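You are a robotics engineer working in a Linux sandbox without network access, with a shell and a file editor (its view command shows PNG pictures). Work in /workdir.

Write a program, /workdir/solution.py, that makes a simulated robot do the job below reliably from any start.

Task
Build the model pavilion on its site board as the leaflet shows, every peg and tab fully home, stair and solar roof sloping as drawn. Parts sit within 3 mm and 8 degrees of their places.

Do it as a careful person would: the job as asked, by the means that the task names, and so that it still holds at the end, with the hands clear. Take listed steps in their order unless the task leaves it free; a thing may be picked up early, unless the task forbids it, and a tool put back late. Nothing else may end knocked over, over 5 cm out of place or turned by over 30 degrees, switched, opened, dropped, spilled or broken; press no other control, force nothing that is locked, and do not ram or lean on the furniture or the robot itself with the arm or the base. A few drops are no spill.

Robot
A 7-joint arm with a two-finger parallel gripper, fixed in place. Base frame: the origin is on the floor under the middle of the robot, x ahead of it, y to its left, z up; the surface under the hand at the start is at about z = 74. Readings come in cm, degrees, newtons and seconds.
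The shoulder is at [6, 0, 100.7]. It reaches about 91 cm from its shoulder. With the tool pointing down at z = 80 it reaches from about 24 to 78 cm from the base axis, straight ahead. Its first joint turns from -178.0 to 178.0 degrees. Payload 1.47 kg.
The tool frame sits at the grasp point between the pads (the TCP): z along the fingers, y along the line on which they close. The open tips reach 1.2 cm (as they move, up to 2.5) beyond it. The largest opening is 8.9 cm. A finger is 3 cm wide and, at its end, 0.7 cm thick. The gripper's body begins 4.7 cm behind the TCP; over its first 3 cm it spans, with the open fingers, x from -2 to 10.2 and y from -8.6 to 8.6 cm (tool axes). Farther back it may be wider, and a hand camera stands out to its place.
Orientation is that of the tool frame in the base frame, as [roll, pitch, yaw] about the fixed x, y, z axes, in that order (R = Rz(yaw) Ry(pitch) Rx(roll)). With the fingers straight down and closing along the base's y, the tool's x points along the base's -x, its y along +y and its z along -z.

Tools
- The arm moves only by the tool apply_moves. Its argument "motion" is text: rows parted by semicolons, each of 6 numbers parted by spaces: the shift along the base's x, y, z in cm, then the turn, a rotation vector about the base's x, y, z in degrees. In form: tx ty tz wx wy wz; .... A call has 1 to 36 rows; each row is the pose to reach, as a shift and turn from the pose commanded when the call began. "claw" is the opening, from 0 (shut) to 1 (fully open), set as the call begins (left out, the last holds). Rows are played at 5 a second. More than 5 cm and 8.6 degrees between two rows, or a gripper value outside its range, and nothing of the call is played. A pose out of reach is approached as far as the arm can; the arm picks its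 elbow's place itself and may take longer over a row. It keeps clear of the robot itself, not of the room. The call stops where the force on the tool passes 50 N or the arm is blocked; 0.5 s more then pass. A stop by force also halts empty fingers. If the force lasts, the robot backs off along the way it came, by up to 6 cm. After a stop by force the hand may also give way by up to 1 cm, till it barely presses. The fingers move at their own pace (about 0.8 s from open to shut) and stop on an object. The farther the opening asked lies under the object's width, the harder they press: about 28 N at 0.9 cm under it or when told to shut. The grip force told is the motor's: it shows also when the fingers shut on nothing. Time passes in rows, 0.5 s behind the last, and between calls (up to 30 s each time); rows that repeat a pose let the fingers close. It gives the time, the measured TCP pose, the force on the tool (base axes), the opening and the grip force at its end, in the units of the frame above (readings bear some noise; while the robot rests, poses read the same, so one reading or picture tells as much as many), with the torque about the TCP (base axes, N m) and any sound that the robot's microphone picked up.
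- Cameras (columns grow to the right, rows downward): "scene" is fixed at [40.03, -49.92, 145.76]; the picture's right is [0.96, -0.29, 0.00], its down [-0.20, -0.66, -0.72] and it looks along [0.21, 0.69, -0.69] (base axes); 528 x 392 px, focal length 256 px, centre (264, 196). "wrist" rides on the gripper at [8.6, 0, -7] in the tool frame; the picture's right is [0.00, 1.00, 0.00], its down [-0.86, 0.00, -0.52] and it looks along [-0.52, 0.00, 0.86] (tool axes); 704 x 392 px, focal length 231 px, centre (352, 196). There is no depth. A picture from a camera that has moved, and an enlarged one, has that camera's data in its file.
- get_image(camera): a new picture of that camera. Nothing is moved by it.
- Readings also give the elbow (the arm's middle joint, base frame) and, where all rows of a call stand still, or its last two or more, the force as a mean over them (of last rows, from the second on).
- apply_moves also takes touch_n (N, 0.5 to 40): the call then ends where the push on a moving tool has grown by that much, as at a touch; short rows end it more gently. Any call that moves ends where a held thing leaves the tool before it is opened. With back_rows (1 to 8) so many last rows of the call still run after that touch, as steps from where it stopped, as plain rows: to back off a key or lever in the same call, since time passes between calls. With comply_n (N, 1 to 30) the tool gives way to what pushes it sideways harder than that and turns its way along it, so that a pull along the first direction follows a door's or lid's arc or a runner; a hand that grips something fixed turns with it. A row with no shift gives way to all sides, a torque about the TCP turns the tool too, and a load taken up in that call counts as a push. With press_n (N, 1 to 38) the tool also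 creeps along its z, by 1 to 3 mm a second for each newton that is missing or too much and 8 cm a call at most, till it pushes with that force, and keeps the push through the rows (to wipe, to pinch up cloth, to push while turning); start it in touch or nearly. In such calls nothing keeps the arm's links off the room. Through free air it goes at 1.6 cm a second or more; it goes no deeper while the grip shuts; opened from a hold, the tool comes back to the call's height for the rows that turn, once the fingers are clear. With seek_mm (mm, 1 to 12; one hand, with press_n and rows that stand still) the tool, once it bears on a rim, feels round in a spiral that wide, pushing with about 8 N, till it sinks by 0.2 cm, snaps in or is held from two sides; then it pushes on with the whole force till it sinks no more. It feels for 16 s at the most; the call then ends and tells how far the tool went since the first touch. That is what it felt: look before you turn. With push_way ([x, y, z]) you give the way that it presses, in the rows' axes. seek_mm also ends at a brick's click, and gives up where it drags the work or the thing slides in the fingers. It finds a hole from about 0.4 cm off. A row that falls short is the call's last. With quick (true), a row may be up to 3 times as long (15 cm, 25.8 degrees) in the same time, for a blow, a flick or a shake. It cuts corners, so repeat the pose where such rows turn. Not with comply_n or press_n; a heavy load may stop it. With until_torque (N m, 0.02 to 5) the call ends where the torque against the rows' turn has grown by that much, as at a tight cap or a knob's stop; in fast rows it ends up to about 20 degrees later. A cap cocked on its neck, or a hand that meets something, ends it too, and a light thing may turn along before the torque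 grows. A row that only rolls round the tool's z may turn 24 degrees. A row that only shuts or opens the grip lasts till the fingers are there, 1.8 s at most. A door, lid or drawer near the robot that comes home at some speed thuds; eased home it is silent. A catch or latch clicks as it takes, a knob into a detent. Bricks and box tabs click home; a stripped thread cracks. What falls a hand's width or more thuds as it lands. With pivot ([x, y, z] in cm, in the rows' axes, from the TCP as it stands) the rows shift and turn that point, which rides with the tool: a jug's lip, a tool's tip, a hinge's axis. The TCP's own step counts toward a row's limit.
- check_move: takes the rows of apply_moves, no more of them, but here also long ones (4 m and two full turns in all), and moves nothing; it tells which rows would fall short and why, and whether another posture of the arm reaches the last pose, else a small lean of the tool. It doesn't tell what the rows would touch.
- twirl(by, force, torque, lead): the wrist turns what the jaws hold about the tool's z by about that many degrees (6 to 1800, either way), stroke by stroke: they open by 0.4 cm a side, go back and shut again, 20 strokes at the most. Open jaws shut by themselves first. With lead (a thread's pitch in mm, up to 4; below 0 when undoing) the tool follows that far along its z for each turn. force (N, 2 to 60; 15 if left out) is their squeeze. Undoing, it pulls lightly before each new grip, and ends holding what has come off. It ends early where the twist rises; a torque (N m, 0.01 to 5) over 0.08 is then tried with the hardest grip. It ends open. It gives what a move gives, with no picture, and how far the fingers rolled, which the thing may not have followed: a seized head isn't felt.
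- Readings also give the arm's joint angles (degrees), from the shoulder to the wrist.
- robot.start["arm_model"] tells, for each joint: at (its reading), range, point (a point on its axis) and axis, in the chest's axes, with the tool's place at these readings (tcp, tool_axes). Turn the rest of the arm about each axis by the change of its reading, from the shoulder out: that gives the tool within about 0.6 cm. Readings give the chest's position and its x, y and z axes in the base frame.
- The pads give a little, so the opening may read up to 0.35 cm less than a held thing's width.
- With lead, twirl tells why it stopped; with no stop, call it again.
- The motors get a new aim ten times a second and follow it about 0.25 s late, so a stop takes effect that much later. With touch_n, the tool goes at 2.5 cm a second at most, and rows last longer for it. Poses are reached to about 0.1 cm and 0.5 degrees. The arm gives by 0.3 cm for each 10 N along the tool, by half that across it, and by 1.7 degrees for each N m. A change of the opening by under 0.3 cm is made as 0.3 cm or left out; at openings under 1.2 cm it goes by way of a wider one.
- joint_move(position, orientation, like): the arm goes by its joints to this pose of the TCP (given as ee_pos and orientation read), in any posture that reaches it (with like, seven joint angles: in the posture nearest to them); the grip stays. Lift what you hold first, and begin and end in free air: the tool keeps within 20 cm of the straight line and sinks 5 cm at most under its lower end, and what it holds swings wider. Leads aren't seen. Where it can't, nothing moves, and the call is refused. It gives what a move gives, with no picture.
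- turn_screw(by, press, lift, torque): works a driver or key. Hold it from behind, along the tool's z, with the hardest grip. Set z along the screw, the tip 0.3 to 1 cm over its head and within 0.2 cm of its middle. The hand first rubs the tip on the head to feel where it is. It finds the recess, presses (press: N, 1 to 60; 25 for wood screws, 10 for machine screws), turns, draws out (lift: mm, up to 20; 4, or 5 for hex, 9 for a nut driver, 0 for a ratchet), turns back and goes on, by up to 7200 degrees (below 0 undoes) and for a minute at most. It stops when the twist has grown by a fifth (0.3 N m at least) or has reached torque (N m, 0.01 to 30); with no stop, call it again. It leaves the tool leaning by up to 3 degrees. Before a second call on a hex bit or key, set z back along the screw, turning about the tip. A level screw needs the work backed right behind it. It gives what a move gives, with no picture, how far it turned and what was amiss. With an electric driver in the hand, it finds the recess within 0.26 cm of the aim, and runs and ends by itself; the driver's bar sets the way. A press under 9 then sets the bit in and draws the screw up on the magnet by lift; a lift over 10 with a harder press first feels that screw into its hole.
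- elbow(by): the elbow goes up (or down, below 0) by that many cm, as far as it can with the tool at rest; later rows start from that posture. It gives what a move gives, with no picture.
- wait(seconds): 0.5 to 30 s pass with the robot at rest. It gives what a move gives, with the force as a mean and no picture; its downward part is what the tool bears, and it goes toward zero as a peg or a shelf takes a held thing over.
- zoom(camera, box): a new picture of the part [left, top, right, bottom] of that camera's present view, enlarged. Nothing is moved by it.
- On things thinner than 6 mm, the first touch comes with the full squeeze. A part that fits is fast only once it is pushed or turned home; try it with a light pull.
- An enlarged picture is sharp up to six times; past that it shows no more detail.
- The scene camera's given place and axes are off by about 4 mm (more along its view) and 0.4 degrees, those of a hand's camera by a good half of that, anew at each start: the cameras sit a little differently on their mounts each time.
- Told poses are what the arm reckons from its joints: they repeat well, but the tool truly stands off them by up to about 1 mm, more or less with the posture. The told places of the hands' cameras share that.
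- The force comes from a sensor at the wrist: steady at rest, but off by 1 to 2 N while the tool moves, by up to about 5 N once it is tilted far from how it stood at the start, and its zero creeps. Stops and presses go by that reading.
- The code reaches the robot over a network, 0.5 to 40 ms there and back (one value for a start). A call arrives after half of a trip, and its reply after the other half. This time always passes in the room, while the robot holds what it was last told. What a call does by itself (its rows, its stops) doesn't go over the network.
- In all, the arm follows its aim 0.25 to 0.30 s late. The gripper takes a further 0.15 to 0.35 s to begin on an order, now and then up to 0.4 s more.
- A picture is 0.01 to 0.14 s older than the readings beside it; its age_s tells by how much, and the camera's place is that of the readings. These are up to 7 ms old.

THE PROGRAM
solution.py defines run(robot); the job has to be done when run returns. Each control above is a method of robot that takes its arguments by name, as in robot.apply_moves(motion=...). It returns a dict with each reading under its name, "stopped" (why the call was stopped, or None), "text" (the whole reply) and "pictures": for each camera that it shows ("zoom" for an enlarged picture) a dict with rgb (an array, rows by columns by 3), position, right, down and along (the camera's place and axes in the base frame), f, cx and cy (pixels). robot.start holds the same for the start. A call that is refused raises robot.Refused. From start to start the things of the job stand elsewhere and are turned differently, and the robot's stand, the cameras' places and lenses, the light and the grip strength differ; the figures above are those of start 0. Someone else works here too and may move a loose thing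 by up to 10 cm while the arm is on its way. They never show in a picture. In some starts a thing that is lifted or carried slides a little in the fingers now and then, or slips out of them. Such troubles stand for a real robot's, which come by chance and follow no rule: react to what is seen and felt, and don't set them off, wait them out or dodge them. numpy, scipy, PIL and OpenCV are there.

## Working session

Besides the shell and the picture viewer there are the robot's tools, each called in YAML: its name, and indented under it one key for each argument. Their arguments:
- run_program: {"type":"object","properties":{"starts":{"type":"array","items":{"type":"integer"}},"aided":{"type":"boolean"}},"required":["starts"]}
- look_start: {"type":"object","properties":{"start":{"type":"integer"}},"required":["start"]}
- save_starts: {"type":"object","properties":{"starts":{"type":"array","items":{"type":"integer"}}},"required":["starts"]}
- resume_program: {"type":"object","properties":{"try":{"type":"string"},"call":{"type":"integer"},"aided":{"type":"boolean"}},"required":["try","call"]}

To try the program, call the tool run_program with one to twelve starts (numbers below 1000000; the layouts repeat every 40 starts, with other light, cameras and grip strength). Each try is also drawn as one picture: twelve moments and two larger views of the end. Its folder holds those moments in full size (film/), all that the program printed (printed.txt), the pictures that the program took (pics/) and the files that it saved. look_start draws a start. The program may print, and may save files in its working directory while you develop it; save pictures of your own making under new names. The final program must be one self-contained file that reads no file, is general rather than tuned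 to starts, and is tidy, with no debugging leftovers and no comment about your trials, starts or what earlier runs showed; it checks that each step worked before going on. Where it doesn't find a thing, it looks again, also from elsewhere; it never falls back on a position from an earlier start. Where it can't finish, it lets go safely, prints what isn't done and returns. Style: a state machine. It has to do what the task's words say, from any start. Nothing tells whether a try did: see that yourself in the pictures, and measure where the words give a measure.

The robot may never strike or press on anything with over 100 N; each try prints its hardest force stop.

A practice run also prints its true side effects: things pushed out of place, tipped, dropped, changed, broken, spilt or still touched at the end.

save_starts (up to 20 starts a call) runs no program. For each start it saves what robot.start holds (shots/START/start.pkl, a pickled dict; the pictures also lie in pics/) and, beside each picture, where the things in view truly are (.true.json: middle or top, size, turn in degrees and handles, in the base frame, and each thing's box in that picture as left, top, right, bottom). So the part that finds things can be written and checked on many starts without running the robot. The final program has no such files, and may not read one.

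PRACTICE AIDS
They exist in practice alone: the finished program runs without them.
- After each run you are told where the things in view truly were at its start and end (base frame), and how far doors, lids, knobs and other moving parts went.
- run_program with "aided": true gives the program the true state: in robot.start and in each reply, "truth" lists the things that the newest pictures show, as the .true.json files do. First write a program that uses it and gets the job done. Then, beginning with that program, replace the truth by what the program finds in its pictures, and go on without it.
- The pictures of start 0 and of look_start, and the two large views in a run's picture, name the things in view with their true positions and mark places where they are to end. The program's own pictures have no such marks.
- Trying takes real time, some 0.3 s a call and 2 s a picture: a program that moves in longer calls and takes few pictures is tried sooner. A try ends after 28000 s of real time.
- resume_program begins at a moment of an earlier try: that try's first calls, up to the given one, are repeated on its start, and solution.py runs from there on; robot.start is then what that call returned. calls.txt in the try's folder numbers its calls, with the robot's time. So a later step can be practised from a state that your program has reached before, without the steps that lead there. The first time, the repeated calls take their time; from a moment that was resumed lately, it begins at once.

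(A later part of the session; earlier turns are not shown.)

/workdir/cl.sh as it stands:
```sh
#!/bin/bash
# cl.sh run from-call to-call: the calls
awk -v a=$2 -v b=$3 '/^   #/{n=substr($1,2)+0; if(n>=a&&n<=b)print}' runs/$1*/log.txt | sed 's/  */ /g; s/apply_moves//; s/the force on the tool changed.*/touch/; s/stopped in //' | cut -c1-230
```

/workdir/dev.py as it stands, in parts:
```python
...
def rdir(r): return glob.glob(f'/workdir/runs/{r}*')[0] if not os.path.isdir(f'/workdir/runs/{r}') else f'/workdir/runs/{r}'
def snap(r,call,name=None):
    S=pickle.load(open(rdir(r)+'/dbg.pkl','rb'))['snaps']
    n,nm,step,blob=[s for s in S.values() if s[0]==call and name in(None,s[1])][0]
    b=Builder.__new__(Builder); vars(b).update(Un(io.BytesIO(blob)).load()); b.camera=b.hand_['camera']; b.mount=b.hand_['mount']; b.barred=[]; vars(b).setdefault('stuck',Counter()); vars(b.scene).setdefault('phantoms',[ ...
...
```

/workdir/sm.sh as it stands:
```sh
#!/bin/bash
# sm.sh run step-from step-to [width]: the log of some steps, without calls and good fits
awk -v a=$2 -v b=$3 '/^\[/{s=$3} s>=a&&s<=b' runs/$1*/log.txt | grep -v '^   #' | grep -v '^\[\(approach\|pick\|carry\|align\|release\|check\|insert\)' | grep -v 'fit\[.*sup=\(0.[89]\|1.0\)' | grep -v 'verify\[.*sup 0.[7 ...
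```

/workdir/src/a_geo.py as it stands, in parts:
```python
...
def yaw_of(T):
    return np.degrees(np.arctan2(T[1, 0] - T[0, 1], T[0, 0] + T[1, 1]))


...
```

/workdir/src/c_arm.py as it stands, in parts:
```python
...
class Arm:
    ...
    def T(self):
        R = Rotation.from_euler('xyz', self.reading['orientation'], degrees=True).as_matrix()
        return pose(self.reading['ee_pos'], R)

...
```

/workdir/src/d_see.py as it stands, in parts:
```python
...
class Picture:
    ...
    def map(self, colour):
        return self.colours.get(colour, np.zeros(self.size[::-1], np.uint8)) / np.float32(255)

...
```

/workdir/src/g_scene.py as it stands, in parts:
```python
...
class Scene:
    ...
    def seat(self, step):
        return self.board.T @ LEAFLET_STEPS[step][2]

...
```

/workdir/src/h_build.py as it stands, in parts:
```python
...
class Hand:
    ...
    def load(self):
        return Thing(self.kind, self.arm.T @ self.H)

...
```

```bash
cd /workdir && ./sm.sh 029_start19 16 16 190 | head -120
```

```text
 verify[approach] #946 stair sup 0.98 off [0.27 1.65]
[lay_down] step 16 call 959 t=1485 real=1898
[choose] step 16 call 965 t=1492 real=1905
 grasp stair G [1. 2.45 6.99] z [0. 0. -1.] w 0.7 costs 2.79 0.29 1.79 play 1.3 1.3 lean 0>0 seat
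 fit[measure_load] #979 stair: d=[-0. 0. 0.] r=[0. 0. 0.] sup=0.00 n=0 at [45.88 23.35 77.09] tilt 0.4
 fit[measure_load] #979 stair: d=[-0. 0. 0.] r=[0. 0. 0.] sup=0.00 n=0 at [45.88 23.35 77.09] tilt 0.4
 == seated stair [-0.09 0.02 1.57] [-0.34 -0.06 -0.07] in tool [-0.06 -0.07 -1.57] calls 16 -> align
 fit[measure_load] #997 stair: d=[0. 0. 0.] r=[0. 0. 0.] sup=0.00 n=0 at [45.78 23.38 77.36] tilt 0.3
 fit[measure_load] #997 stair: d=[0. 0. 0.] r=[0. 0. 0.] sup=0.00 n=0 at [45.78 23.38 77.36] tilt 0.3
 == seated stair [-0.02 0.02 1.57] [0.02 -0.02 -0.07] in tool [0. -0.02 -1.57] calls 40 -> align
 fit[measure_load] #1039 stair: d=[-0. 0. -0.] r=[0. 0. 0.] sup=0.00 n=0 at [45.85 23.37 77.37] tilt 0.0
 fit[measure_load] #1039 stair: d=[-0. 0. -0.] r=[0. 0. 0.] sup=0.00 n=0 at [45.85 23.37 77.37] tilt 0.0
 == seated stair [-0.09 -0.03 1.65] [0.09 0.04 0.23] in tool [-0.08 -0.04 -1.65] calls 76 -> set_aside
[set_aside] step 16 call 1115 t=1728 real=2429
[lay_down] step 16 call 1122 t=1738 real=2440
[search] step 16 call 1128 t=1745 real=2446
[choose] step 16 call 1149 t=1760 real=2465
 grasp stair G [1. 2.45 6.99] z [0. 0. -1.] w 0.7 costs 2.79 0.00 1.78 play 1.3 1.3 lean 0>0 seat
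 fit[measure_load] #1162 stair: d=[0. 0. 0.] r=[0. 0. 0.] sup=0.00 n=0 at [45.89 23.46 77.07] tilt 0.3
 fit[measure_load] #1162 stair: d=[0. 0. 0.] r=[0. 0. 0.] sup=0.00 n=0 at [45.89 23.46 77.07] tilt 0.3
 == seated stair [-0.08 -0.02 1.51] [-0.01 0.01 -0.04] in tool [-0.08 -0.03 -1.51] calls 16 -> align
 fit[measure_load] #1180 stair: d=[0. 0. 0.] r=[0. 0. 0.] sup=0.00 n=0 at [45.82 23.4 77.31] tilt 0.0
 fit[measure_load] #1180 stair: d=[0. 0. 0.] r=[0. 0. 0.] sup=0.00 n=0 at [45.82 23.4 77.31] tilt 0.0
 == seated stair [0.02 -0.03 1.59] [0.4 -0.17 -0.04] in tool [0.01 0.04 -1.59] calls 40 -> align
 fit[measure_load] #1222 stair: d=[-0. -0. -0.] r=[0. 0. 0.] sup=0.00 n=0 at [45.92 23.39 77.38] tilt 0.4
 fit[measure_load] #1222 stair: d=[-0. -0. -0.] r=[0. 0. 0.] sup=0.00 n=0 at [45.92 23.39 77.38] tilt 0.4
 !! stop #1282  2: the force on the tool passed its limit at 50 N (the [46.41, 20.68, 83.8]
 == seated stair [-0.29 -0.21 1.02] [0.26 -0.16 -0.14] in tool [-0.36 -0.03 -1.02] calls 60 -> recover
[recover] step 16 call 1282 t=1971 real=2876
[search] step 16 call 1284 t=1974 real=2885
 verify[find_parts] #1305 stair sup 0.91 off [0.76 9.47]
[choose] step 16 call 1305 t=1987 real=2905
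 grasp stair G [2.11 1.75 5.5] z [-0.26 0. -0.97] w 2.1 costs 2.63 1.56 2.82 play 1.3 1.3 lean 6>15 seat
 fit[confirm] #1309 stair: d=[0. 0. 0.] r=[0. 0. 0.] sup=0.00 n=0 at [45.26 23.61 76.39] tilt 9.5
[search] step 16 call 1309 t=1999 real=2914
 verify[find_parts] #1330 stair sup 0.89 off [0.75 9.63]
[choose] step 16 call 1330 t=2013 real=2933
 grasp stair G [2.11 1.75 5.5] z [-0.26 0. -0.97] w 2.1 costs 2.63 1.56 2.83 play 1.3 1.3 lean 6>15 seat
 fit[confirm] #1334 stair: d=[0. 0. 0.] r=[0. 0. 0.] sup=0.00 n=0 at [45.26 23.62 76.36] tilt 9.6
[search] step 16 call 1334 t=2025 real=2941
 verify[find_parts] #1355 stair sup 0.89 off [0.76 9.76]
[choose] step 16 call 1355 t=2038 real=2959
 grasp stair G [2.11 1.75 5.5] z [-0.26 0. -0.97] w 2.1 costs 2.63 1.56 2.88 play 1.3 1.3 lean 6>15 seat
 fit[confirm] #1359 stair: d=[0. 0. 0.] r=[0. 0. 0.] sup=0.00 n=0 at [45.23 23.63 76.37] tilt 9.7
[search] step 16 call 1359 t=2050 real=2968
 verify[find_parts] #1381 stair sup 0.90 off [0.76 9.77]
[choose] step 16 call 1381 t=2065 real=2987
 grasp stair G [2.11 1.75 5.5] z [-0.26 0. -0.97] w 2.1 costs 2.63 1.56 2.83 play 1.3 1.3 lean 6>15 seat
 fit[confirm] #1385 stair: d=[0. 0. 0.] r=[0. 0. 0.] sup=0.00 n=0 at [45.24 23.63 76.36] tilt 9.7
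[search] step 16 call 1385 t=2076 real=2994
 verify[find_parts] #1406 stair sup 0.90 off [0.76 9.6]
[choose] step 16 call 1406 t=2089 real=3012
 grasp stair G [2.11 1.75 5.5] z [-0.26 0. -0.97] w 2.1 costs 2.63 1.56 2.88 play 1.3 1.3 lean 6>15 seat
 fit[confirm] #1410 stair: d=[0. 0. 0.] r=[0. 0. 0.] sup=0.00 n=0 at [45.24 23.62 76.34] tilt 9.5
[search] step 16 call 1410 t=2101 real=3021
 verify[find_parts] #1431 stair sup 0.91 off [0.75 9.55]
[choose] step 16 call 1431 t=2115 real=3041
 grasp stair G [2.11 1.75 5.5] z [-0.26 0. -0.97] w 2.1 costs 2.63 1.56 2.82 play 1.3 1.3 lean 6>15 seat
 fit[confirm] #1435 stair: d=[0. 0. 0.] r=[0. 0. 0.] sup=0.00 n=0 at [45.25 23.63 76.35] tilt 9.5
[search] step 16 call 1435 t=2126 real=3049
 verify[find_parts] #1456 stair sup 0.90 off [0.75 9.35]
[choose] step 16 call 1456 t=2140 real=3067
 grasp stair G [2.11 1.75 5.5] z [-0.26 0. -0.97] w 2.1 costs 2.63 1.56 2.83 play 1.3 1.3 lean 6>15 seat
 fit[confirm] #1460 stair: d=[0. 0. 0.] r=[0. 0. 0.] sup=0.00 n=0 at [45.27 23.61 76.39] tilt 9.3
[search] step 16 call 1460 t=2151 real=3074
 verify[find_parts] #1481 stair sup 0.88 off [0.74 9.36]
[choose] step 16 call 1481 t=2165 real=3091
 grasp stair G [2.11 1.75 5.5] z [-0.26 0. -0.97] w 2.1 costs 2.63 1.56 2.81 play 1.3 1.3 lean 6>15 seat
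 fit[confirm] #1485 stair: d=[0. 0. 0.] r=[0. 0. 0.] sup=0.00 n=0 at [45.27 23.64 76.4] tilt 9.3
[search] step 16 call 1485 t=2176 real=3099
 verify[find_parts] #1506 stair sup 0.90 off [0.75 9.68]
[choose] step 16 call 1506 t=2190 real=3116
 grasp stair G [2.11 1.75 5.5] z [-0.26 0. -0.97] w 2.1 costs 2.63 1.56 2.89 play 1.3 1.3 lean 6>15 seat
 fit[confirm] #1510 stair: d=[0. 0. 0.] r=[0. 0. 0.] sup=0.00 n=0 at [45.26 23.62 76.41] tilt 9.5
[search] step 16 call 1510 t=2201 real=3124
 verify[find_parts] #1531 stair sup 0.91 off [0.76 9.4]
[choose] step 16 call 1531 t=2215 real=3142
 grasp stair G [2.11 1.75 5.5] z [-0.26 0. -0.97] w 2.1 costs 2.63 1.56 2.93 play 1.3 1.3 lean 6>15 seat
 fit[confirm] #1535 stair: d=[0. 0. 0.] r=[0. 0. 0.] sup=0.00 n=0 at [45.26 23.61 76.42] tilt 9.4
[search] step 16 call 1535 t=2226 real=3150
 verify[find_parts] #1556 stair sup 0.90 off [0.74 9.48]
```

```bash
cd /workdir && ./sm.sh 029_start5 16 16 190 | head -70; cat tmp/y9.py; cat tmp/y10.py
```

```text
 !! made drop [61.85, 4.68, 87.33]
[recover] step 16 call 833 t=1200 real=1499
[search] step 16 call 835 t=1208 real=1500
 fit[at] #856 stair: d=[-0. 0. 0.] r=[0.02 0. -0.01] sup=0.62 n=933 at [66.5 2.18 75.37] tilt 6.5
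 fit[confirm] #856 stair: d=[-0. 0. 0.] r=[0.02 0. -0.01] sup=0.62 n=933 at [66.5 2.18 75.37] tilt 6.5
 find stair: 1.24 [66.71 2.05 77.58] yaw 58 tilt 7 sup 0.62 5.7s
[choose] step 16 call 856 t=1225 real=1526
 grasp stair G [1. 2.1 6.4] z [0. 0. -1.] w 1.4 costs 2.54 0.30 0.48 play 1.3 1.3 lean 7>0 seat
 fit[confirm] #860 stair: d=[-0. -0.01 -0.01] r=[-0.06 -0. 0.08] sup=0.75 n=670 at [66.46 2.18 75.33] tilt 6.8
 fit[measure_load] #869 stair: d=[0.06 -0.06 -0.51] r=[0.85 3.9 1.42] sup=0.56 n=421 at [59.6 33.06 77.54] tilt 4.1
 fit[measure_load] #869 stair: d=[0.16 0. -0.62] r=[-2.36 3.64 -0.49] sup=0.48 n=426 at [59.43 32.7 77.78] tilt 4.4
 fit[measure_load] #872 stair: d=[0.07 0.03 -0.05] r=[0.53 0.02 0.58] sup=0.62 n=423 at [59.27 33.2 77.18] tilt 0.9
 fit[measure_load] #872 stair: d=[-0.24 -0.07 0.26] r=[3.59 -1.54 -0.67] sup=0.71 n=441 at [59.22 33.72 76.82] tilt 4.3
 == seated stair [0.01 0.07 2.02] [0.15 0.09 -0.22] in tool [-0.19 -0.02 -2.01] calls 16 -> align
 fit[measure_load] #890 stair: d=[0.03 -0. 0.01] r=[0.93 -0.24 0.1] sup=0.59 n=420 at [59.29 33.32 77.77] tilt 1.2
 fit[measure_load] #890 stair: d=[-0.29 -0.07 0.32] r=[4.17 -1.31 -0.45] sup=0.72 n=419 at [59.23 33.82 77.39] tilt 4.6
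 fit[measure_load] #893 stair: d=[-0. 0.02 -0.01] r=[-0.15 -0.36 -0.52] sup=0.74 n=405 at [59.2 33.3 77.12] tilt 0.4
 == seated stair [0.03 0. 1.71] [0.25 -0.24 -0.2] in tool [-0.04 0.12 -1.71] calls 40 -> align
 fit[measure_load] #935 stair: d=[-0.03 -0. 0.03] r=[0.21 -0.13 -0.38] sup=0.75 n=406 at [59.24 33.24 77.47] tilt 0.7
 == seated stair [-0. -0.03 1.63] [-0.18 -0.38 0.24] in tool [-0.02 0.17 -1.62] calls 76 -> set_aside
[set_aside] step 16 call 1011 t=1473 real=2086
 fit[measure_load] #1016 stair: d=[0.12 0.06 -0.06] r=[0.16 -0.26 0.17] sup=0.74 n=411 at [3.61 66.05 75.98] tilt 0.2
[lay_down] step 16 call 1016 t=1485 real=2098
 fit[check] #1022 stair: d=[-0.12 0.28 0.06] r=[3.59 1.03 1.74] sup=0.49 n=677 at [3.52 66.18 74.65] tilt 3.7
[search] step 16 call 1022 t=1492 real=2104
[choose] step 16 call 1043 t=1509 real=2124
 grasp stair G [1. 2.1 6.4] z [0. 0. -1.] w 1.4 costs 2.54 0.10 0.47 play 1.3 1.3 lean 4>0 seat
 verify[approach] #1047 stair sup 0.74 off [0.61 7.94]
 fit[confirm] #1047 stair: d=[0.04 -0.01 -0.05] r=[-0.07 -0.24 0.41] sup=0.74 n=670 at [3.71 65.79 74.1] tilt 5.9
[choose] step 16 call 1047 t=1521 real=2134
 grasp stair G [1. 2.1 6.4] z [0. 0. -1.] w 1.4 costs 2.54 0.23 0.47 play 1.3 1.3 lean 6>0 seat
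 fit[confirm] #1051 stair: d=[-0.04 0.02 0.03] r=[0.56 0.35 -0.83] sup=0.76 n=679 at [3.59 65.81 74.11] tilt 7.1
 fit[measure_load] #1061 stair: d=[0.43 -0.04 -0.63] r=[0.16 4.39 -0.15] sup=0.48 n=418 at [59.83 32.71 77.62] tilt 4.2
 fit[measure_load] #1061 stair: d=[-0.01 0.1 1.22] r=[3.93 12.41 -0.29] sup=0.34 n=475 at [60.2 32.63 75.59] tilt 12.9
[set_aside] step 16 call 1061 t=1550 real=2160
 fit[measure_load] #1066 stair: d=[0.56 0.01 -0.65] r=[0.01 3.35 -0.87] sup=0.46 n=426 at [3.69 66.84 76.53] tilt 3.4
 fit[measure_load] #1066 stair: d=[-1.07 -0.01 1.77] r=[1.83 5.11 0.43] sup=0.61 n=476 at [3.55 65.34 74.01] tilt 5.4
 fit[measure_load] #1069 stair: d=[-0.01 0. 0.05] r=[-0.2 -0.53 -0.2] sup=0.61 n=466 at [3.72 65.9 75.88] tilt 0.3
 fit[measure_load] #1069 stair: d=[-0.55 0.08 -0.3] r=[0.44 5.45 -0.11] sup=0.73 n=521 at [3.7 66.11 76.03] tilt 5.7
 !! short #1070 row 3 (row 3: the arm is stretched; short by 0.5 cm and 3.0 degrees)
joints allow a turn [92.0, 73.2, 13.7, 21.1, -14.5, 93.5, 4.6]
 fit[measure_load] #1072 stair: d=[0.03 -0.01 0.06] r=[-0.2 -0.37 -0.04] sup=0.71 n=531 at [3.68 65.91 75.88] tilt 2.6
 !! short #1073 row 2 (row 2: the arm is stretched; short by 0.5 cm and 2.0 degrees)
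joints allow a turn [92.2, 73.7, 13.8, 20.2, -14.5, 94.0, 4.6]
[lay_down] step 16 call 1073 t=1568 real=2180
 !! short #1074 row 2 (row 2: the arm is stretched; short by 0.5 cm and 1.0 degrees)
joints allow a turn [92.1, 73.4, 13.9, 20.9, -15.0, 94.1, 4.8]
 !! short #1075 row 7 (row 7: the arm is stretched; short by 0.3 cm and 0.0 degrees)
joints allow a turn [92.5, 71.2, 9.0, 25.6, -10.0, 91.6, 3.8]
 !! short #1077 row 3 (row 3: the arm is stretched; short by 0.9 cm and 0.0 degrees)
joints allow a turn [93.1, 72.6, 8.5, 20.3, -9.6, 95.3, 3.4]
 fit[check] #1079 stair: d=[-0.03 -0.01 0.] r=[0.01 0.11 0.02] sup=0.00 n=633 at [3.67 65.47 75.27] tilt 1.7
[search] step 16 call 1079 t=1574 real=2185
[choose] step 16 call 1100 t=1591 real=2205
 grasp stair G [1. 2.1 6.4] z [0. 0. -1.] w 1.4 costs 2.54 0.00 0.47 play 1.3 1.3 lean 2>0 seat
 !! gone[approach] #1104 stair [3.68 65.4 77.49]
 fit[confirm] #1104 stair: d=[0.12 0.03 0.] r=[-0.07 -0.14 0.1] sup=0.01 n=651 at [3.78 65.5 75.27] tilt 1.6
[search] step 16 call 1104 t=1603 real=2213
 verify[review] #1125 rack of walls and columns sup 0.93 off [0.26 0.24]
 find stair: 1.56 [3.51 71.63 74.86] yaw 176 tilt 90 sup 0.93 1.6s
[choose] step 16 call 1125 t=1618 real=2231
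 grasp stair G [2. 1.75 4.93] z [-1. 0. 0.] w 2.1 costs 1.95 0.88 0.11 play 1.3 1.3 lean 1>0 rest [5.21 67.55 74.89] [-1. -0. -0.]
 !! stop #1139  21: the held thing left the tool [1.19, 65.73, 79.35]
[recover] step 16 call 1139 t=1670 real=2355
[search] step 16 call 1141 t=1672 real=2356
 verify[review] #1162 rack of walls and columns sup 0.91 off [0.26 0.26]
 find stair: 1.54 [4.11 68.39 74.86] yaw 80 tilt 90 sup 0.89 1.5s
[choose] step 16 call 1162 t=1687 real=2373
 grasp stair G [2. 1.75 4.93] z [-1. 0. 0.] w 2.1 costs 1.95 0.13 0.11 play 1.3 1.3 lean 1>0 rest [5.21 67.55 74.89] [-1. -0. -0.]
[lay_down] step 16 call 1179 t=1736 real=2489
from dev import *
r=sys.argv[1]; c0,c1=map(int,sys.argv[2:4])
C=[c[0] for c in calls_of(r) if c[1]=='get_image' and c0<=c[0]<=c1]; print(C); ims=[]
for c in C[-12:]:
    im=cv2.resize(raw(r,c)['rgb'][...,::-1],None,fx=0.66,fy=0.66,interpolation=cv2.INTER_AREA); cv2.putText(im,str(c),(3,14),0,0.5,(0,255,255),1); ims.append(im)
cv2.imwrite('tmp/a.png',tile(ims,3))
from dev import *
r='029_start17'; b=snap(r,667,'carry'); sc=b.scene; room=sc.room(); H=b.hand_['H']
R=Rotation.from_euler('xyz',[179.9,-45.1,97.0],degrees=True).as_matrix(); print(R)
blocks=hand_blocks(2.8)
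for z in (93.6,90,88,86,84.66,83,81.5,80.4):
    T=pose([49.23,-2.04,z],R); print(z,[round(room.gap(T,blocks[i:i+1],5),1) for i in range(len(blocks))],'load %.2f'%room.gap(T@H,STAIRS.shape.blocks))
T0=pose([54.78,-3.11,81.17],Rotation.from_euler('xyz',[-180,45,-12.1],degrees=True).as_matrix())
goal=pose([49.23,-2.04,81.55],R); path=route(room,b.chain,T0,goal,blocks,(H,STAIRS.shape.blocks))
rows=between(T0,path[0],2.0)+[path[0]]*bool(path[0][2,3]>T0[2,3]+0.5)
for P,f in zip(path[1:],path[2:]+[None]):
    if f is None or len(between(rows[-1],f,3.0))>1: rows+=between(rows[-1],P,3.0)
print(len(path),len(rows))
for P in rows: print(P[:3,3].round(1),P[:3,2].round(2),'gap %.1f load %.1f'%(room.gap(P,blocks,5),room.gap(P@H,STAIRS.shape.blocks,5)))
```

```bash
cd /workdir && ./sm.sh 029_start19 15 16 190 | grep -n "" | head -30; python3 tmp/y9.py 029_start19 940 1310
```

```text
1: !! made drop [71.29, 22.73, 86.92]
2:[recover] step 15 call 852 t=1274 real=1536
3:[search] step 15 call 854 t=1284 real=1537
4: find lantern: 1.63 [71.66 24.4 74.65] yaw 156 tilt 85 sup 0.90 1.1s
5:[choose] step 15 call 876 t=1303 real=1560
6: grasp lantern G [2.36 0. 0.91] z [-0.97 0. -0.26] w 1.5 costs 2.24 0.39 0.59 play 1.3 1.3 lean 10>10 rest [39.57 56.82 74.64] [-1. -0. -0.08]
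7:[lay_down] step 15 call 897 t=1353 real=1607
8:[choose] step 15 call 903 t=1360 real=1613
9: grasp lantern G [-2.1 0. 2.43] z [0.5 0. -0.87] w 1.5 costs 2.90 4.17 1.32 play 1.3 1.3 lean 55>30 seat
10: == seated lantern [0.22 0.09 -0.06] [0.1 -0.01 0.] in tool [0.06 0.24 0.02] calls 14 -> release
11:[choose] step 15 call 941 t=1418 real=1704
12: grasp stair G [2.47 1.4 4.57] z [-0.71 0. -0.71] w 2.8 costs 3.30 2.69 2.37 play 1.3 1.3 lean 45>45 rest [38.99 57.16 74.54] [-0. -0. -1.]
13: verify[approach] #946 stair sup 0.98 off [0.27 1.65]
14:[lay_down] step 16 call 959 t=1485 real=1898
15:[choose] step 16 call 965 t=1492 real=1905
16: grasp stair G [1. 2.45 6.99] z [0. 0. -1.] w 0.7 costs 2.79 0.29 1.79 play 1.3 1.3 lean 0>0 seat
17: fit[measure_load] #979 stair: d=[-0. 0. 0.] r=[0. 0. 0.] sup=0.00 n=0 at [45.88 23.35 77.09] tilt 0.4
18: fit[measure_load] #979 stair: d=[-0. 0. 0.] r=[0. 0. 0.] sup=0.00 n=0 at [45.88 23.35 77.09] tilt 0.4
19: == seated stair [-0.09 0.02 1.57] [-0.34 -0.06 -0.07] in tool [-0.06 -0.07 -1.57] calls 16 -> align
20: fit[measure_load] #997 stair: d=[0. 0. 0.] r=[0. 0. 0.] sup=0.00 n=0 at [45.78 23.38 77.36] tilt 0.3
21: fit[measure_load] #997 stair: d=[0. 0. 0.] r=[0. 0. 0.] sup=0.00 n=0 at [45.78 23.38 77.36] tilt 0.3
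22: == seated stair [-0.02 0.02 1.57] [0.02 -0.02 -0.07] in tool [0. -0.02 -1.57] calls 40 -> align
23: fit[measure_load] #1039 stair: d=[-0. 0. -0.] r=[0. 0. 0.] sup=0.00 n=0 at [45.85 23.37 77.37] tilt 0.0
24: fit[measure_load] #1039 stair: d=[-0. 0. -0.] r=[0. 0. 0.] sup=0.00 n=0 at [45.85 23.37 77.37] tilt 0.0
25: == seated stair [-0.09 -0.03 1.65] [0.09 0.04 0.23] in tool [-0.08 -0.04 -1.65] calls 76 -> set_aside
26:[set_aside] step 16 call 1115 t=1728 real=2429
27:[lay_down] step 16 call 1122 t=1738 real=2440
28:[search] step 16 call 1128 t=1745 real=2446
29:[choose] step 16 call 1149 t=1760 real=2465
30: grasp stair G [1. 2.45 6.99] z [0. 0. -1.] w 0.7 costs 2.79 0.00 1.78 play 1.3 1.3 lean 0>0 seat
[940, 945, 955, 958, 964, 969, 978, 996, 1038, 1118, 1121, 1127, 1131, 1138, 1145, 1152, 1161, 1179, 1221, 1287, 1294, 1301, 1308]
```

```bash
cd /workdir && python3 tmp/y9.py 029_start19 940 1125
```

```text
[940, 945, 955, 958, 964, 969, 978, 996, 1038, 1118, 1121]
```

View /workdir/tmp/a.png

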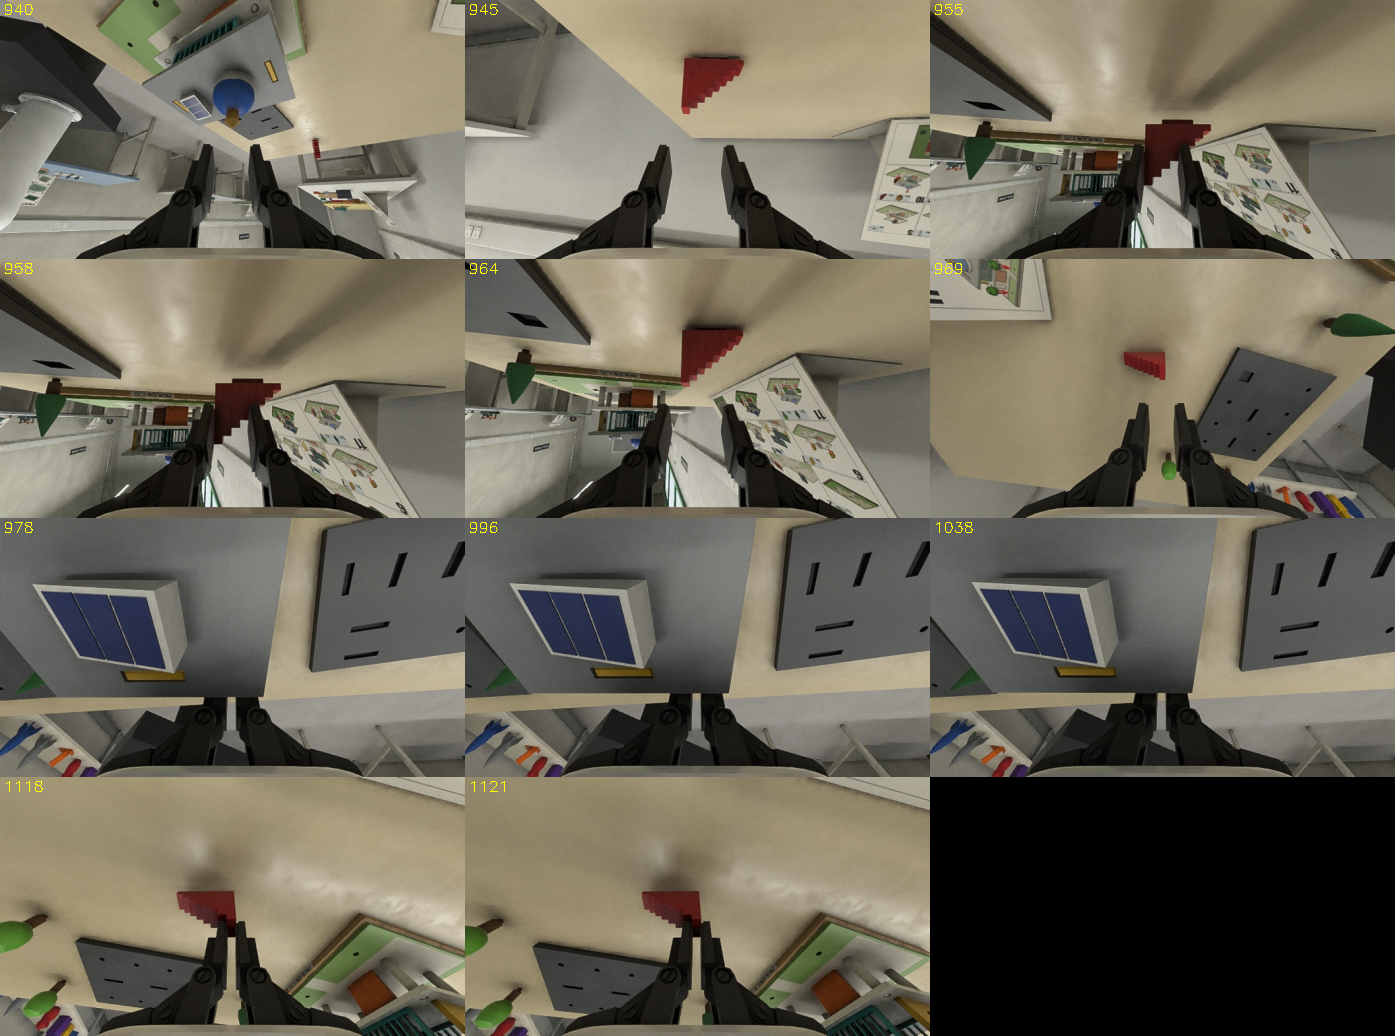

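```bash
cd /workdir && ls runs/029_start19*/ | head -20; ./cl.sh 029_start19 970 1000 | cut -c1-200; ./cl.sh 029_start19 1270 1284 | cut -c1-200; cat dev.py | head -60
```

```text
calls.txt
dbg.pkl
film
film.png
log.txt
pics
printed.txt
sheet0.jpg
sheet1.jpg
sheet2.jpg
sheet3.jpg
sheet4.jpg
solution.py
 #971  n=2 last=[-0.00 -0.05 -1.54 0.06 -0.21 0.33] {} -> p=[36.85, 55.52, 86.4] o=[179.9, -0.3, -29.9] F=[-0.7, -0.1, -0.2] w=2.0 g=0.0 el=120.59 q=[63, 38, -2, 80, 1, 62, 90] 
 #972  n=10 last=[0.01 0.01 -4.98 0.04 -0.03 0.07] {'touch_n': 4} -> p=[36.86, 55.54, 81.48] o=[-179.7, -0.4, -29.4] F=[-0.4, -0.2, -0.4] w=2.0 g=0.1 el=119.32 q=[62, 41, -2, 84, 1, 55, 90] 
 #973  n=1 last=[0.00 -0.01 0.00 -0.02 0.03 -0.03] {} -> p=[36.87, 55.55, 81.5] o=[-179.7, -0.4, -29.4] F=[-0.4, -0.3, -0.2] w=2.0 g=0.1 el=119.32 q=[62, 41, -2, 84, 1, 55, 90] 
 #974  n=1 last=[0.00 0.00 0.00 0.00 0.00 0.00] {'claw': 0.0} -> p=[36.87, 55.55, 81.51] o=[-179.6, -0.4, -29.6] F=[-0.4, -0.1, -0.3] w=0.72 g=28.1 el=119.32 q=[62, 41, -2, 84, 1, 55, 90] 
 #975  n=6 last=[0.00 0.00 2.00 0.00 0.00 0.00] {} -> p=[36.85, 55.54, 83.51] o=[-179.6, -0.4, -29.6] F=[-0.5, -0.1, -0.5] w=0.72 g=28.2 el=119.9 q=[62, 40, -2, 83, 1, 57, 90] 
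 #976  n=25 last=[9.77 -34.71 12.61 -0.40 0.12 69.73] {} -> p=[46.64, 20.79, 96.14] o=[179.7, -0.3, 40.0] F=[-0.6, -0.2, -0.2] w=0.72 g=27.4 el=130.2 q=[32, -2, -4, 121, 0, 61, -12] 
 #977  n=26 last=[-0.00 0.01 -12.01 0.02 0.04 0.04] {'touch_n': 5} -> p=[46.62, 20.84, 84.1] o=[179.6, -0.2, 40.0] F=[-0.2, 0.1, -0.3] w=0.72 g=27.5 el=128.98 q=[31, 8, -4, 130, 0, 42, -13] 
 #980  n=2 last=[0.03 -0.00 -0.52 0.04 0.22 0.03] {} -> p=[46.66, 20.82, 83.54] o=[-179.9, -0.2, 40.0] F=[-0.5, 0.2, -0.1] w=0.72 g=27.8 el=128.89 q=[31, 9, -4, 130, 1, 41, -14] 
 #981  n=17 last=[0.00 -0.00 -1.69 -0.03 0.01 0.03] {'touch_n': 9} -> p=[46.77, 20.81, 83.29] o=[-179.9, -0.2, 40.0] F=[-0.3, -0.3, 0.4] w=0.72 g=27.6 el=128.81 q=[30, 9, -4, 130, 1, 41, -14] STOP row
 #982  n=2 last=[0.00 0.00 0.35 0.00 0.00 0.00] {} -> p=[46.71, 20.84, 83.59] o=[-179.9, -0.2, 40.0] F=[-0.4, -0.1, -0.3] w=0.72 g=28.1 el=128.9 q=[30, 9, -4, 130, 1, 41, -14] 
 #983  n=1 last=[-0.21 -0.10 0.02 -0.16 0.03 0.17] {} -> p=[46.46, 20.75, 83.64] o=[-179.9, -0.2, 40.0] F=[-0.6, -0.1, -0.2] w=0.72 g=28.0 el=128.89 q=[30, 8, -4, 130, 1, 41, -14] 
 #984  n=18 last=[0.02 -0.01 -1.76 -0.03 0.01 0.03] {'touch_n': 9} -> p=[46.62, 20.65, 82.97] o=[-179.9, -0.2, 40.5] F=[0.4, -0.7, 0.8] w=0.72 g=28.2 el=128.79 q=[30, 9, -3, 131, 1, 40, -14] STOP row 
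 #985  n=3 last=[0.00 0.00 0.67 0.00 0.00 0.00] {} -> p=[46.51, 20.7, 83.63] o=[-179.9, -0.2, 40.5] F=[-0.5, -0.1, -0.3] w=0.72 g=27.9 el=128.91 q=[30, 8, -3, 130, 1, 41, -14] 
 #986  n=2 last=[0.18 0.25 0.01 -0.16 0.03 -0.33] {} -> p=[46.67, 20.99, 83.59] o=[-179.9, 0.4, 40.0] F=[0.1, -0.1, -0.2] w=0.72 g=28.0 el=128.8 q=[30, 9, -3, 129, 1, 42, -13] 
 #987  n=18 last=[0.02 -0.02 -1.75 0.05 -0.09 0.03] {'touch_n': 9} -> p=[46.78, 20.96, 83.18] o=[180.0, 0.2, 40.1] F=[-0.7, -0.3, 0.3] w=0.72 g=27.8 el=128.71 q=[30, 10, -3, 130, 1, 41, -13] STOP row 
 #988  n=2 last=[0.00 0.00 0.47 0.00 0.00 0.00] {} -> p=[46.61, 20.93, 83.61] o=[180.0, 0.2, 40.1] F=[-0.2, -0.1, -0.6] w=0.72 g=27.6 el=128.79 q=[30, 9, -3, 130, 1, 42, -13] 
 #989  n=1 last=[-0.18 -0.02 0.00 0.18 -0.21 0.07] {} -> p=[46.49, 20.97, 83.59] o=[180.0, 0.2, 40.1] F=[-0.3, -0.1, -0.5] w=0.72 g=27.8 el=128.88 q=[30, 9, -3, 130, 1, 42, -13] 
 #990  n=18 last=[0.01 -0.01 -1.75 0.04 -0.04 0.01] {'touch_n': 9} -> p=[46.48, 20.91, 83.07] o=[-179.9, -0.2, 40.1] F=[-0.3, -0.2, -0.5] w=0.72 g=27.9 el=128.79 q=[30, 9, -3, 131, 1, 40, -14] STOP ro
 #991  n=2 last=[0.00 0.00 0.57 0.00 0.00 0.00] {} -> p=[46.52, 20.9, 83.65] o=[-179.9, -0.3, 40.1] F=[-0.5, 0.0, -0.5] w=0.72 g=27.7 el=128.91 q=[30, 8, -3, 130, 1, 41, -14] 
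 #992  n=2 last=[0.27 -0.21 0.00 -0.17 0.05 0.07] {} -> p=[46.75, 20.7, 83.69] o=[-179.9, -0.3, 40.1] F=[-0.4, -0.2, 0.0] w=0.72 g=28.2 el=128.9 q=[30, 8, -3, 130, 1, 41, -14] 
 #993  n=18 last=[0.00 0.00 -1.77 -0.04 0.02 0.01] {'touch_n': 9} -> p=[46.87, 20.72, 83.2] o=[179.9, -0.4, 40.1] F=[-0.2, 0.2, 0.2] w=0.72 g=27.6 el=128.79 q=[30, 9, -3, 130, 1, 40, -14] STOP row 13:
 #994  n=2 last=[0.00 0.00 0.44 0.00 0.00 0.00] {} -> p=[46.76, 20.79, 83.59] o=[179.7, 0.2, 40.1] F=[-0.7, 0.2, -0.8] w=0.72 g=27.5 el=128.78 q=[30, 9, -3, 130, 0, 42, -13] 
 #995  n=4 last=[-0.19 0.08 0.74 -0.03 0.25 0.07] {} -> p=[46.56, 20.88, 84.37] o=[179.7, 0.1, 40.1] F=[-0.3, 0.0, -0.2] w=0.72 g=27.5 el=129.0 q=[30, 8, -3, 130, 0, 43, -13] 
 #998  n=3 last=[0.02 -0.01 -0.79 0.07 0.01 0.01] {} -> p=[46.61, 20.8, 83.56] o=[179.8, 0.2, 40.1] F=[-0.5, -0.2, -0.2] w=0.72 g=27.6 el=128.9 q=[30, 9, -3, 130, 0, 42, -13] 
 #999  n=17 last=[0.01 0.00 -1.69 0.07 -0.02 0.01] {'touch_n': 9} -> p=[46.68, 20.76, 83.03] o=[-179.8, 0.1, 40.1] F=[-0.8, -0.1, 0.7] w=0.72 g=27.5 el=128.7 q=[30, 10, -3, 130, 1, 41, -14] STOP row 1
 #1000  n=2 last=[0.00 0.00 0.55 0.00 0.00 0.00] {} -> p=[46.63, 20.81, 83.55] o=[-179.9, 0.1, 40.1] F=[-0.5, -0.3, -0.2] w=0.72 g=28.1 el=128.91 q=[30, 9, -3, 130, 1, 42, -14] 
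 #1270  n=2 last=[0.00 0.00 0.37 0.00 0.00 0.00] {} -> p=[46.33, 20.67, 83.55] o=[-179.8, -0.1, 39.9] F=[-0.2, -0.3, 0.3] w=0.72 g=27.8 el=128.9 q=[16, 8, 11, 131, -2, 41, -11] 
 #1271  n=4 last=[0.73 0.54 0.02 -0.28 0.02 0.14] {} -> p=[47.12, 21.17, 83.55] o=[-179.8, -0.1, 39.9] F=[-0.3, 0.0, 0.0] w=0.72 g=27.8 el=128.71 q=[17, 10, 11, 129, -2, 42, -11] 
 #1272  n=17 last=[-0.01 0.01 -1.69 -0.06 0.00 0.03] {'touch_n': 9} -> p=[47.12, 21.19, 83.17] o=[-179.8, -0.1, 39.9] F=[-0.5, -0.1, 0.6] w=0.72 g=28.0 el=128.61 q=[17, 10, 11, 129, -3, 41, -11] STOP 
 #1273  n=2 last=[0.00 0.00 0.40 0.00 0.00 0.00] {} -> p=[47.05, 21.14, 83.57] o=[-179.8, -0.1, 39.9] F=[-0.6, 0.0, -0.2] w=0.72 g=27.7 el=128.71 q=[17, 10, 11, 129, -2, 42, -11] 
 #1274  n=2 last=[-0.57 -0.03 0.01 -0.28 0.02 0.14] {} -> p=[46.53, 21.09, 83.55] o=[179.6, 0.3, 40.4] F=[-0.2, 0.0, 0.0] w=0.72 g=28.6 el=128.8 q=[17, 9, 11, 130, -3, 42, -10] 
 #1275  n=17 last=[0.00 0.01 -1.69 0.09 0.02 -0.07] {'touch_n': 9} -> p=[46.55, 21.12, 83.21] o=[179.7, 0.3, 40.4] F=[-0.1, 0.1, -0.2] w=0.72 g=28.0 el=128.7 q=[17, 10, 11, 130, -3, 41, -10] STOP row 
 #1276  n=2 last=[0.00 0.00 0.39 0.00 0.00 0.00] {} -> p=[46.5, 21.16, 83.6] o=[179.7, 0.3, 40.4] F=[-0.3, -0.1, 0.0] w=0.72 g=28.1 el=128.79 q=[17, 9, 11, 130, -3, 42, -10] 
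 #1277  n=2 last=[0.38 -0.43 -0.02 0.36 0.03 -0.36] {} -> p=[46.89, 20.74, 83.57] o=[-179.8, 0.4, 39.9] F=[-0.4, 0.3, 0.0] w=0.72 g=27.7 el=128.79 q=[16, 9, 11, 129, -2, 42, -11] 
 #1278  n=17 last=[0.01 -0.01 -1.70 0.01 -0.07 0.03] {'touch_n': 9} -> p=[46.97, 20.75, 83.17] o=[-179.9, 0.4, 39.9] F=[-0.6, 0.0, 1.0] w=0.72 g=27.9 el=128.71 q=[16, 10, 10, 129, -3, 42, -11] STOP ro
 #1279  n=2 last=[0.00 0.00 0.42 0.00 0.00 0.00] {} -> p=[46.93, 20.74, 83.6] o=[-179.9, 0.4, 39.9] F=[-0.2, 0.1, -0.2] w=0.72 g=27.4 el=128.7 q=[16, 10, 11, 129, -2, 42, -11] 
 #1280  n=3 last=[-0.68 0.00 -0.00 0.12 -0.30 0.14] {} -> p=[46.2, 20.75, 83.59] o=[-179.8, -0.1, 39.9] F=[-0.2, 0.0, 0.0] w=0.72 g=27.3 el=129.02 q=[16, 8, 11, 131, -2, 41, -11] 
 #1281  n=18 last=[0.02 -0.00 -1.70 -0.06 0.00 0.03] {'touch_n': 9} -> p=[46.23, 20.76, 83.18] o=[-179.8, -0.1, 39.9] F=[-0.3, 0.0, 0.7] w=0.72 g=28.0 el=128.9 q=[16, 9, 11, 131, -2, 40, -11] STOP row
 #1282  n=2 last=[0.00 0.00 0.39 0.00 0.00 0.00] {} -> p=[46.41, 20.68, 83.8] o=[-179.9, -0.2, 39.9] F=[-0.1, 0.1, 0.7] w=0.0 g=23.0 el=129.0 q=[16, 8, 11, 131, -2, 41, -11] STOP row 2: the force on t
 #1283  n=1 last=[0.00 0.00 0.00 0.00 0.00 0.00] {'claw': 0.09009009009009009} -> p=[46.42, 20.7, 83.84] o=[-179.9, -0.3, 39.9] F=[0.1, -0.9, 2.4] w=0.76 g=0.0 el=129.01 q=[16, 8, 11, 131, -2, 41, -11
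 #1284  n=6 last=[0.00 0.00 5.00 0.00 0.00 0.00] {} -> p=[46.36, 20.69, 88.8] o=[-179.9, -0.3, 39.9] F=[-0.3, 0.3, 0.1] w=0.8 g=0.1 el=129.67 q=[16, 3, 11, 128, 0, 49, -12] 
import glob,pickle,json,sys,time
for _f in sorted(glob.glob('/workdir/src/*.py')): exec(compile(open(_f).read(),_f,'exec'))
np.set_printoptions(suppress=True,precision=3,linewidth=200)
NAMES={'grey lift core':CORE,'white column':COLUMN,'orange wall':WALL,'yellow end wall':END_WALL,'teal window screen':SCREEN,'round tree':ROUND_TREE,'pointed tree':POINTED_TREE,'red stair':STAIRS,'solar roof':SOLAR,'gold lantern':LANTERN,'white upper floor':FLOOR,'grey roof':ROOF,'blue dome':DOME,'model site board':BOARD}
def truth(s):
    out={}
    for c in ('scene','wrist'):
        for x in json.load(open(f'/workdir/shots/{s}/pics/000_{c}.true.json'))['things']: out[(x['name'],tuple(x['centre']))]=x
    return [x for x in out.values() if x['name'] in NAMES]
def tpose(x):
    k=NAMES[x['name']]; T=level(*x['centre'],x['yaw']); return k,T@pose(-k.shape.middle)
def survey_pics(path,mount=np.eye(4)):
    D=pickle.load(open(path,'rb')); out=[]
    for d in D['log']:
        st=d['state']; T=pose(st['ee_pos'],Rotation.from_euler('xyz',st['orientation'],degrees=True).as_matrix())
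        out.append(Picture(mosaic(d['full'],d['tiles']),T,st['width'],mount))
    return out
def draw(p,things,scale=1,col=(255,0,255),others=None):
    im=np.clip(p.rgb,0,255).astype(np.uint8)[...,::-1].copy()
    if scale!=1: im=cv2.resize(im,None,fx=scale,fy=scale,interpolation=cv2.INTER_AREA if scale<1 else cv2.INTER_CUBIC)
    for t in things:
        tr=Trace(t,p,[o for o in (things if others is None else others) if o is not t],0.1)
        for u,v in tr.uv*scale: im[min(int(v),im.shape[0]-1),min(int(u),im.shape[1]-1)]=col
    return im
def tile(ims,cols):
    h=max(i.shape[0] for i in ims); w=max(i.shape[1] for i in ims); rows=(len(ims)+cols-1)//cols
    M=np.zeros((rows*h,cols*w,3),np.uint8)
    for k,i in enumerate(ims): M[k//cols*h:k//cols*h+i.shape[0],k%cols*w:k%cols*w+i.shape[1]]=i
    return M
def world(s):
    o,K=pickle.load(open(f'tmp/w{s}.pkl','rb')); tb=Table.__new__(Table); tb.z=74.0; tb.outline=o
    return tb,[Thing(globals()[n],T) for n,T in K]
def crop(p,t,things=None,size=240,half=None):
    c=p.project(t.middle); h=(half or t.kind.shape.radius*1.5+0.8)*p.scale(t.middle); k=size/2/h
    M=np.array([[k,0,size/2-k*c[0]+0.5*k-0.5],[0,k,size/2-k*c[1]+0.5*k-0.5]])
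    im=cv2.warpAffine(np.clip(p.rgb,0,255).astype(np.uint8)[...,::-1].copy(),M,(size,size),flags=cv2.INTER_CUBIC)
    tr=Trace(t,p,[o for o in things or [] if o is not t],0.1)
    for u,v in (tr.uv-c)*k+size/2:
        if 0<=u<size and 0<=v<size: im[int(v),int(u)]=(255,0,255)
    return im
import io,os
class Un(pickle.Unpickler):
    def persistent_load(s,n): return globals()[n]
def rdir(r): return glob.glob(f'/workdir/runs/{r}*')[0] if not os.path.isdir(f'/workdir/runs/{r}') else f'/workdir/runs/{r}'
def snap(r,call,name=None):
    S=pickle.load(open(rdir(r)+'/dbg.pkl','rb'))['snaps']
    n,nm,step,blob=[s for s in S.values() if s[0]==call and name in(None,s[1])][0]
    b=Builder.__new__(Builder); vars(b).update(Un(io.BytesIO(blob)).load()); b.camera=b.hand_['camera']; b.mount=b.hand_['mount']; b.barred=[]; vars(b).setdefault('stuck',Counter()); vars(b.scene).setdefault('phantoms',[]); return b
@lru_cache(None)
def calls_of(r):
    """(number as in log.txt, name) of all calls"""
    C=[[int(l.split()[0]),l.split()[3]] for l in open(rdir(r)+'/calls.txt')]
    if r.startswith('026'):
        n=0
        for l in open(rdir(r)+'/log.txt'):
            if l.startswith('   #'): n=int(l.split()[0][1:])
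            if l.startswith('['): n=int(l.split()[4])
            if '!! refused' in l:
                k=next(i for i,c in enumerate(C) if c[0]>n and c[1] not in('get_image','zoom'))
                for c in C[k:]: c[0]+=1
```

```bash
cd /workdir && cat > tmp/z1.py <<'E'
from dev import *
r=sys.argv[1]; c0,c1=map(int,sys.argv[2:4])
S=pickle.load(open(rdir(r)+'/dbg.pkl','rb'))['snaps']; last=None
for n,nm,step,blob in S.values():
    if c0<=n<=c1:
        b=snap(r,n,nm); T=b.scene.board.T; key=tuple(T[:3,3].round(2))
        if key!=last: print(n,nm,step,T[:3,3],'%.2f'%yaw_of(T),'seat',b.scene.seat(16)[:3,3])
        last=key
E
python3 tmp/z1.py 029_start19 780 1340; grep -n "fit\[" runs/029_start19*/log.txt | awk -F'#' '{n=$2+0} n>=940&&n<=1165' | sed 's/  */ /g' | cut -c1-170
```

```text
786 choose 14 [51.904 30.038 75.789] -139.89 seat [45.832 23.354 75.79 ]
876 choose 15 [51.896 30.014 75.859] -139.92 seat [45.821 23.333 75.88 ]
923 insert 15 [51.934 30.036 75.765] -139.83 seat [45.869 23.346 75.752]
941 choose 15 [51.932 30.043 75.782] -139.83 seat [45.867 23.353 75.763]
979 insert 16 [51.932 30.043 75.791] -139.83 seat [45.867 23.353 75.791]
1149 choose 16 [51.974 30.099 75.784] -139.96 seat [45.894 23.423 75.761]
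1162 insert 16 [51.974 30.099 75.791] -139.96 seat [45.894 23.423 75.791]
1305 choose 16 [52.022 30.132 75.801] -139.91 seat [45.948 23.45  75.792]
1330 choose 16 [52.02  30.147 75.775] -139.94 seat [45.943 23.468 75.763]
983: fit[check] #941 lantern: d=[ 0.13 0.09 -0.02] r=[-0.22 0.17 -0.01] sup=0.86 n=263 at [53.55 31.42 89.42] tilt 0.2
991: fit[confirm] #946 stair: d=[-0.01 -0.01 0.01] r=[ 0.01 -0.03 -0.02] sup=0.98 n=679 at [88.99 -0.52 74.59] tilt 0.6
1003: fit[measure_load] #956 stair: d=[-0.02 0.06 0.07] r=[-0.16 2.24 0.03] sup=0.91 n=494 at [38.95 57.17 75.84] tilt 2.1
1005: fit[measure_load] #959 stair: d=[-0.03 0.01 -0. ] r=[0.18 0.26 0.02] sup=0.89 n=524 at [38.98 57.2 75.91] tilt 0.4
1013: fit[check] #965 stair: d=[-0.02 -0.01 0.01] r=[ 0.01 -0.01 -0.17] sup=0.99 n=720 at [38.98 57.16 74.55] tilt 0.1
1020: fit[confirm] #970 stair: d=[-0. 0. -0.01] r=[ 0.01 -0.02 -0.01] sup=0.96 n=678 at [39.01 57.15 74.53] tilt 0.4
1031: fit[measure_load] #979 stair: d=[-0. 0. 0.] r=[0. 0. 0.] sup=0.00 n=0 at [45.88 23.35 77.09] tilt 0.4
1032: fit[measure_load] #979 stair: d=[-0. 0. 0.] r=[0. 0. 0.] sup=0.00 n=0 at [45.88 23.35 77.09] tilt 0.4
1052: fit[measure_load] #997 stair: d=[0. 0. 0.] r=[0. 0. 0.] sup=0.00 n=0 at [45.78 23.38 77.36] tilt 0.3
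1053: fit[measure_load] #997 stair: d=[0. 0. 0.] r=[0. 0. 0.] sup=0.00 n=0 at [45.78 23.38 77.36] tilt 0.3
1097: fit[measure_load] #1039 stair: d=[-0. 0. -0.] r=[0. 0. 0.] sup=0.00 n=0 at [45.85 23.37 77.37] tilt 0.0
1098: fit[measure_load] #1039 stair: d=[-0. 0. -0.] r=[0. 0. 0.] sup=0.00 n=0 at [45.85 23.37 77.37] tilt 0.0
1182: fit[measure_load] #1119 stair: d=[ 0.11 -0.07 -0.1 ] r=[ 1.45 -1.34 -0.1 ] sup=0.93 n=613 at [38.74 57.17 76.04] tilt 2.4
1184: fit[measure_load] #1122 stair: d=[0.03 0.03 0.01] r=[ 0.1 -0.06 0.05] sup=0.92 n=611 at [38.96 57.08 75.84] tilt 0.3
1192: fit[check] #1128 stair: d=[-0.3 0.2 -0.02] r=[ 0.48 -0.01 -0.13] sup=0.90 n=676 at [38.72 57.35 74.51] tilt 0.5
1205: fit[confirm] #1153 stair: d=[-0.01 -0. -0.02] r=[ 0.03 0.02 -0.02] sup=0.91 n=678 at [38.74 57.35 74.44] tilt 0.6
1216: fit[measure_load] #1162 stair: d=[0. 0. 0.] r=[0. 0. 0.] sup=0.00 n=0 at [45.89 23.46 77.07] tilt 0.3
1217: fit[measure_load] #1162 stair: d=[0. 0. 0.] r=[0. 0. 0.] sup=0.00 n=0 at [45.89 23.46 77.07] tilt 0.3
```

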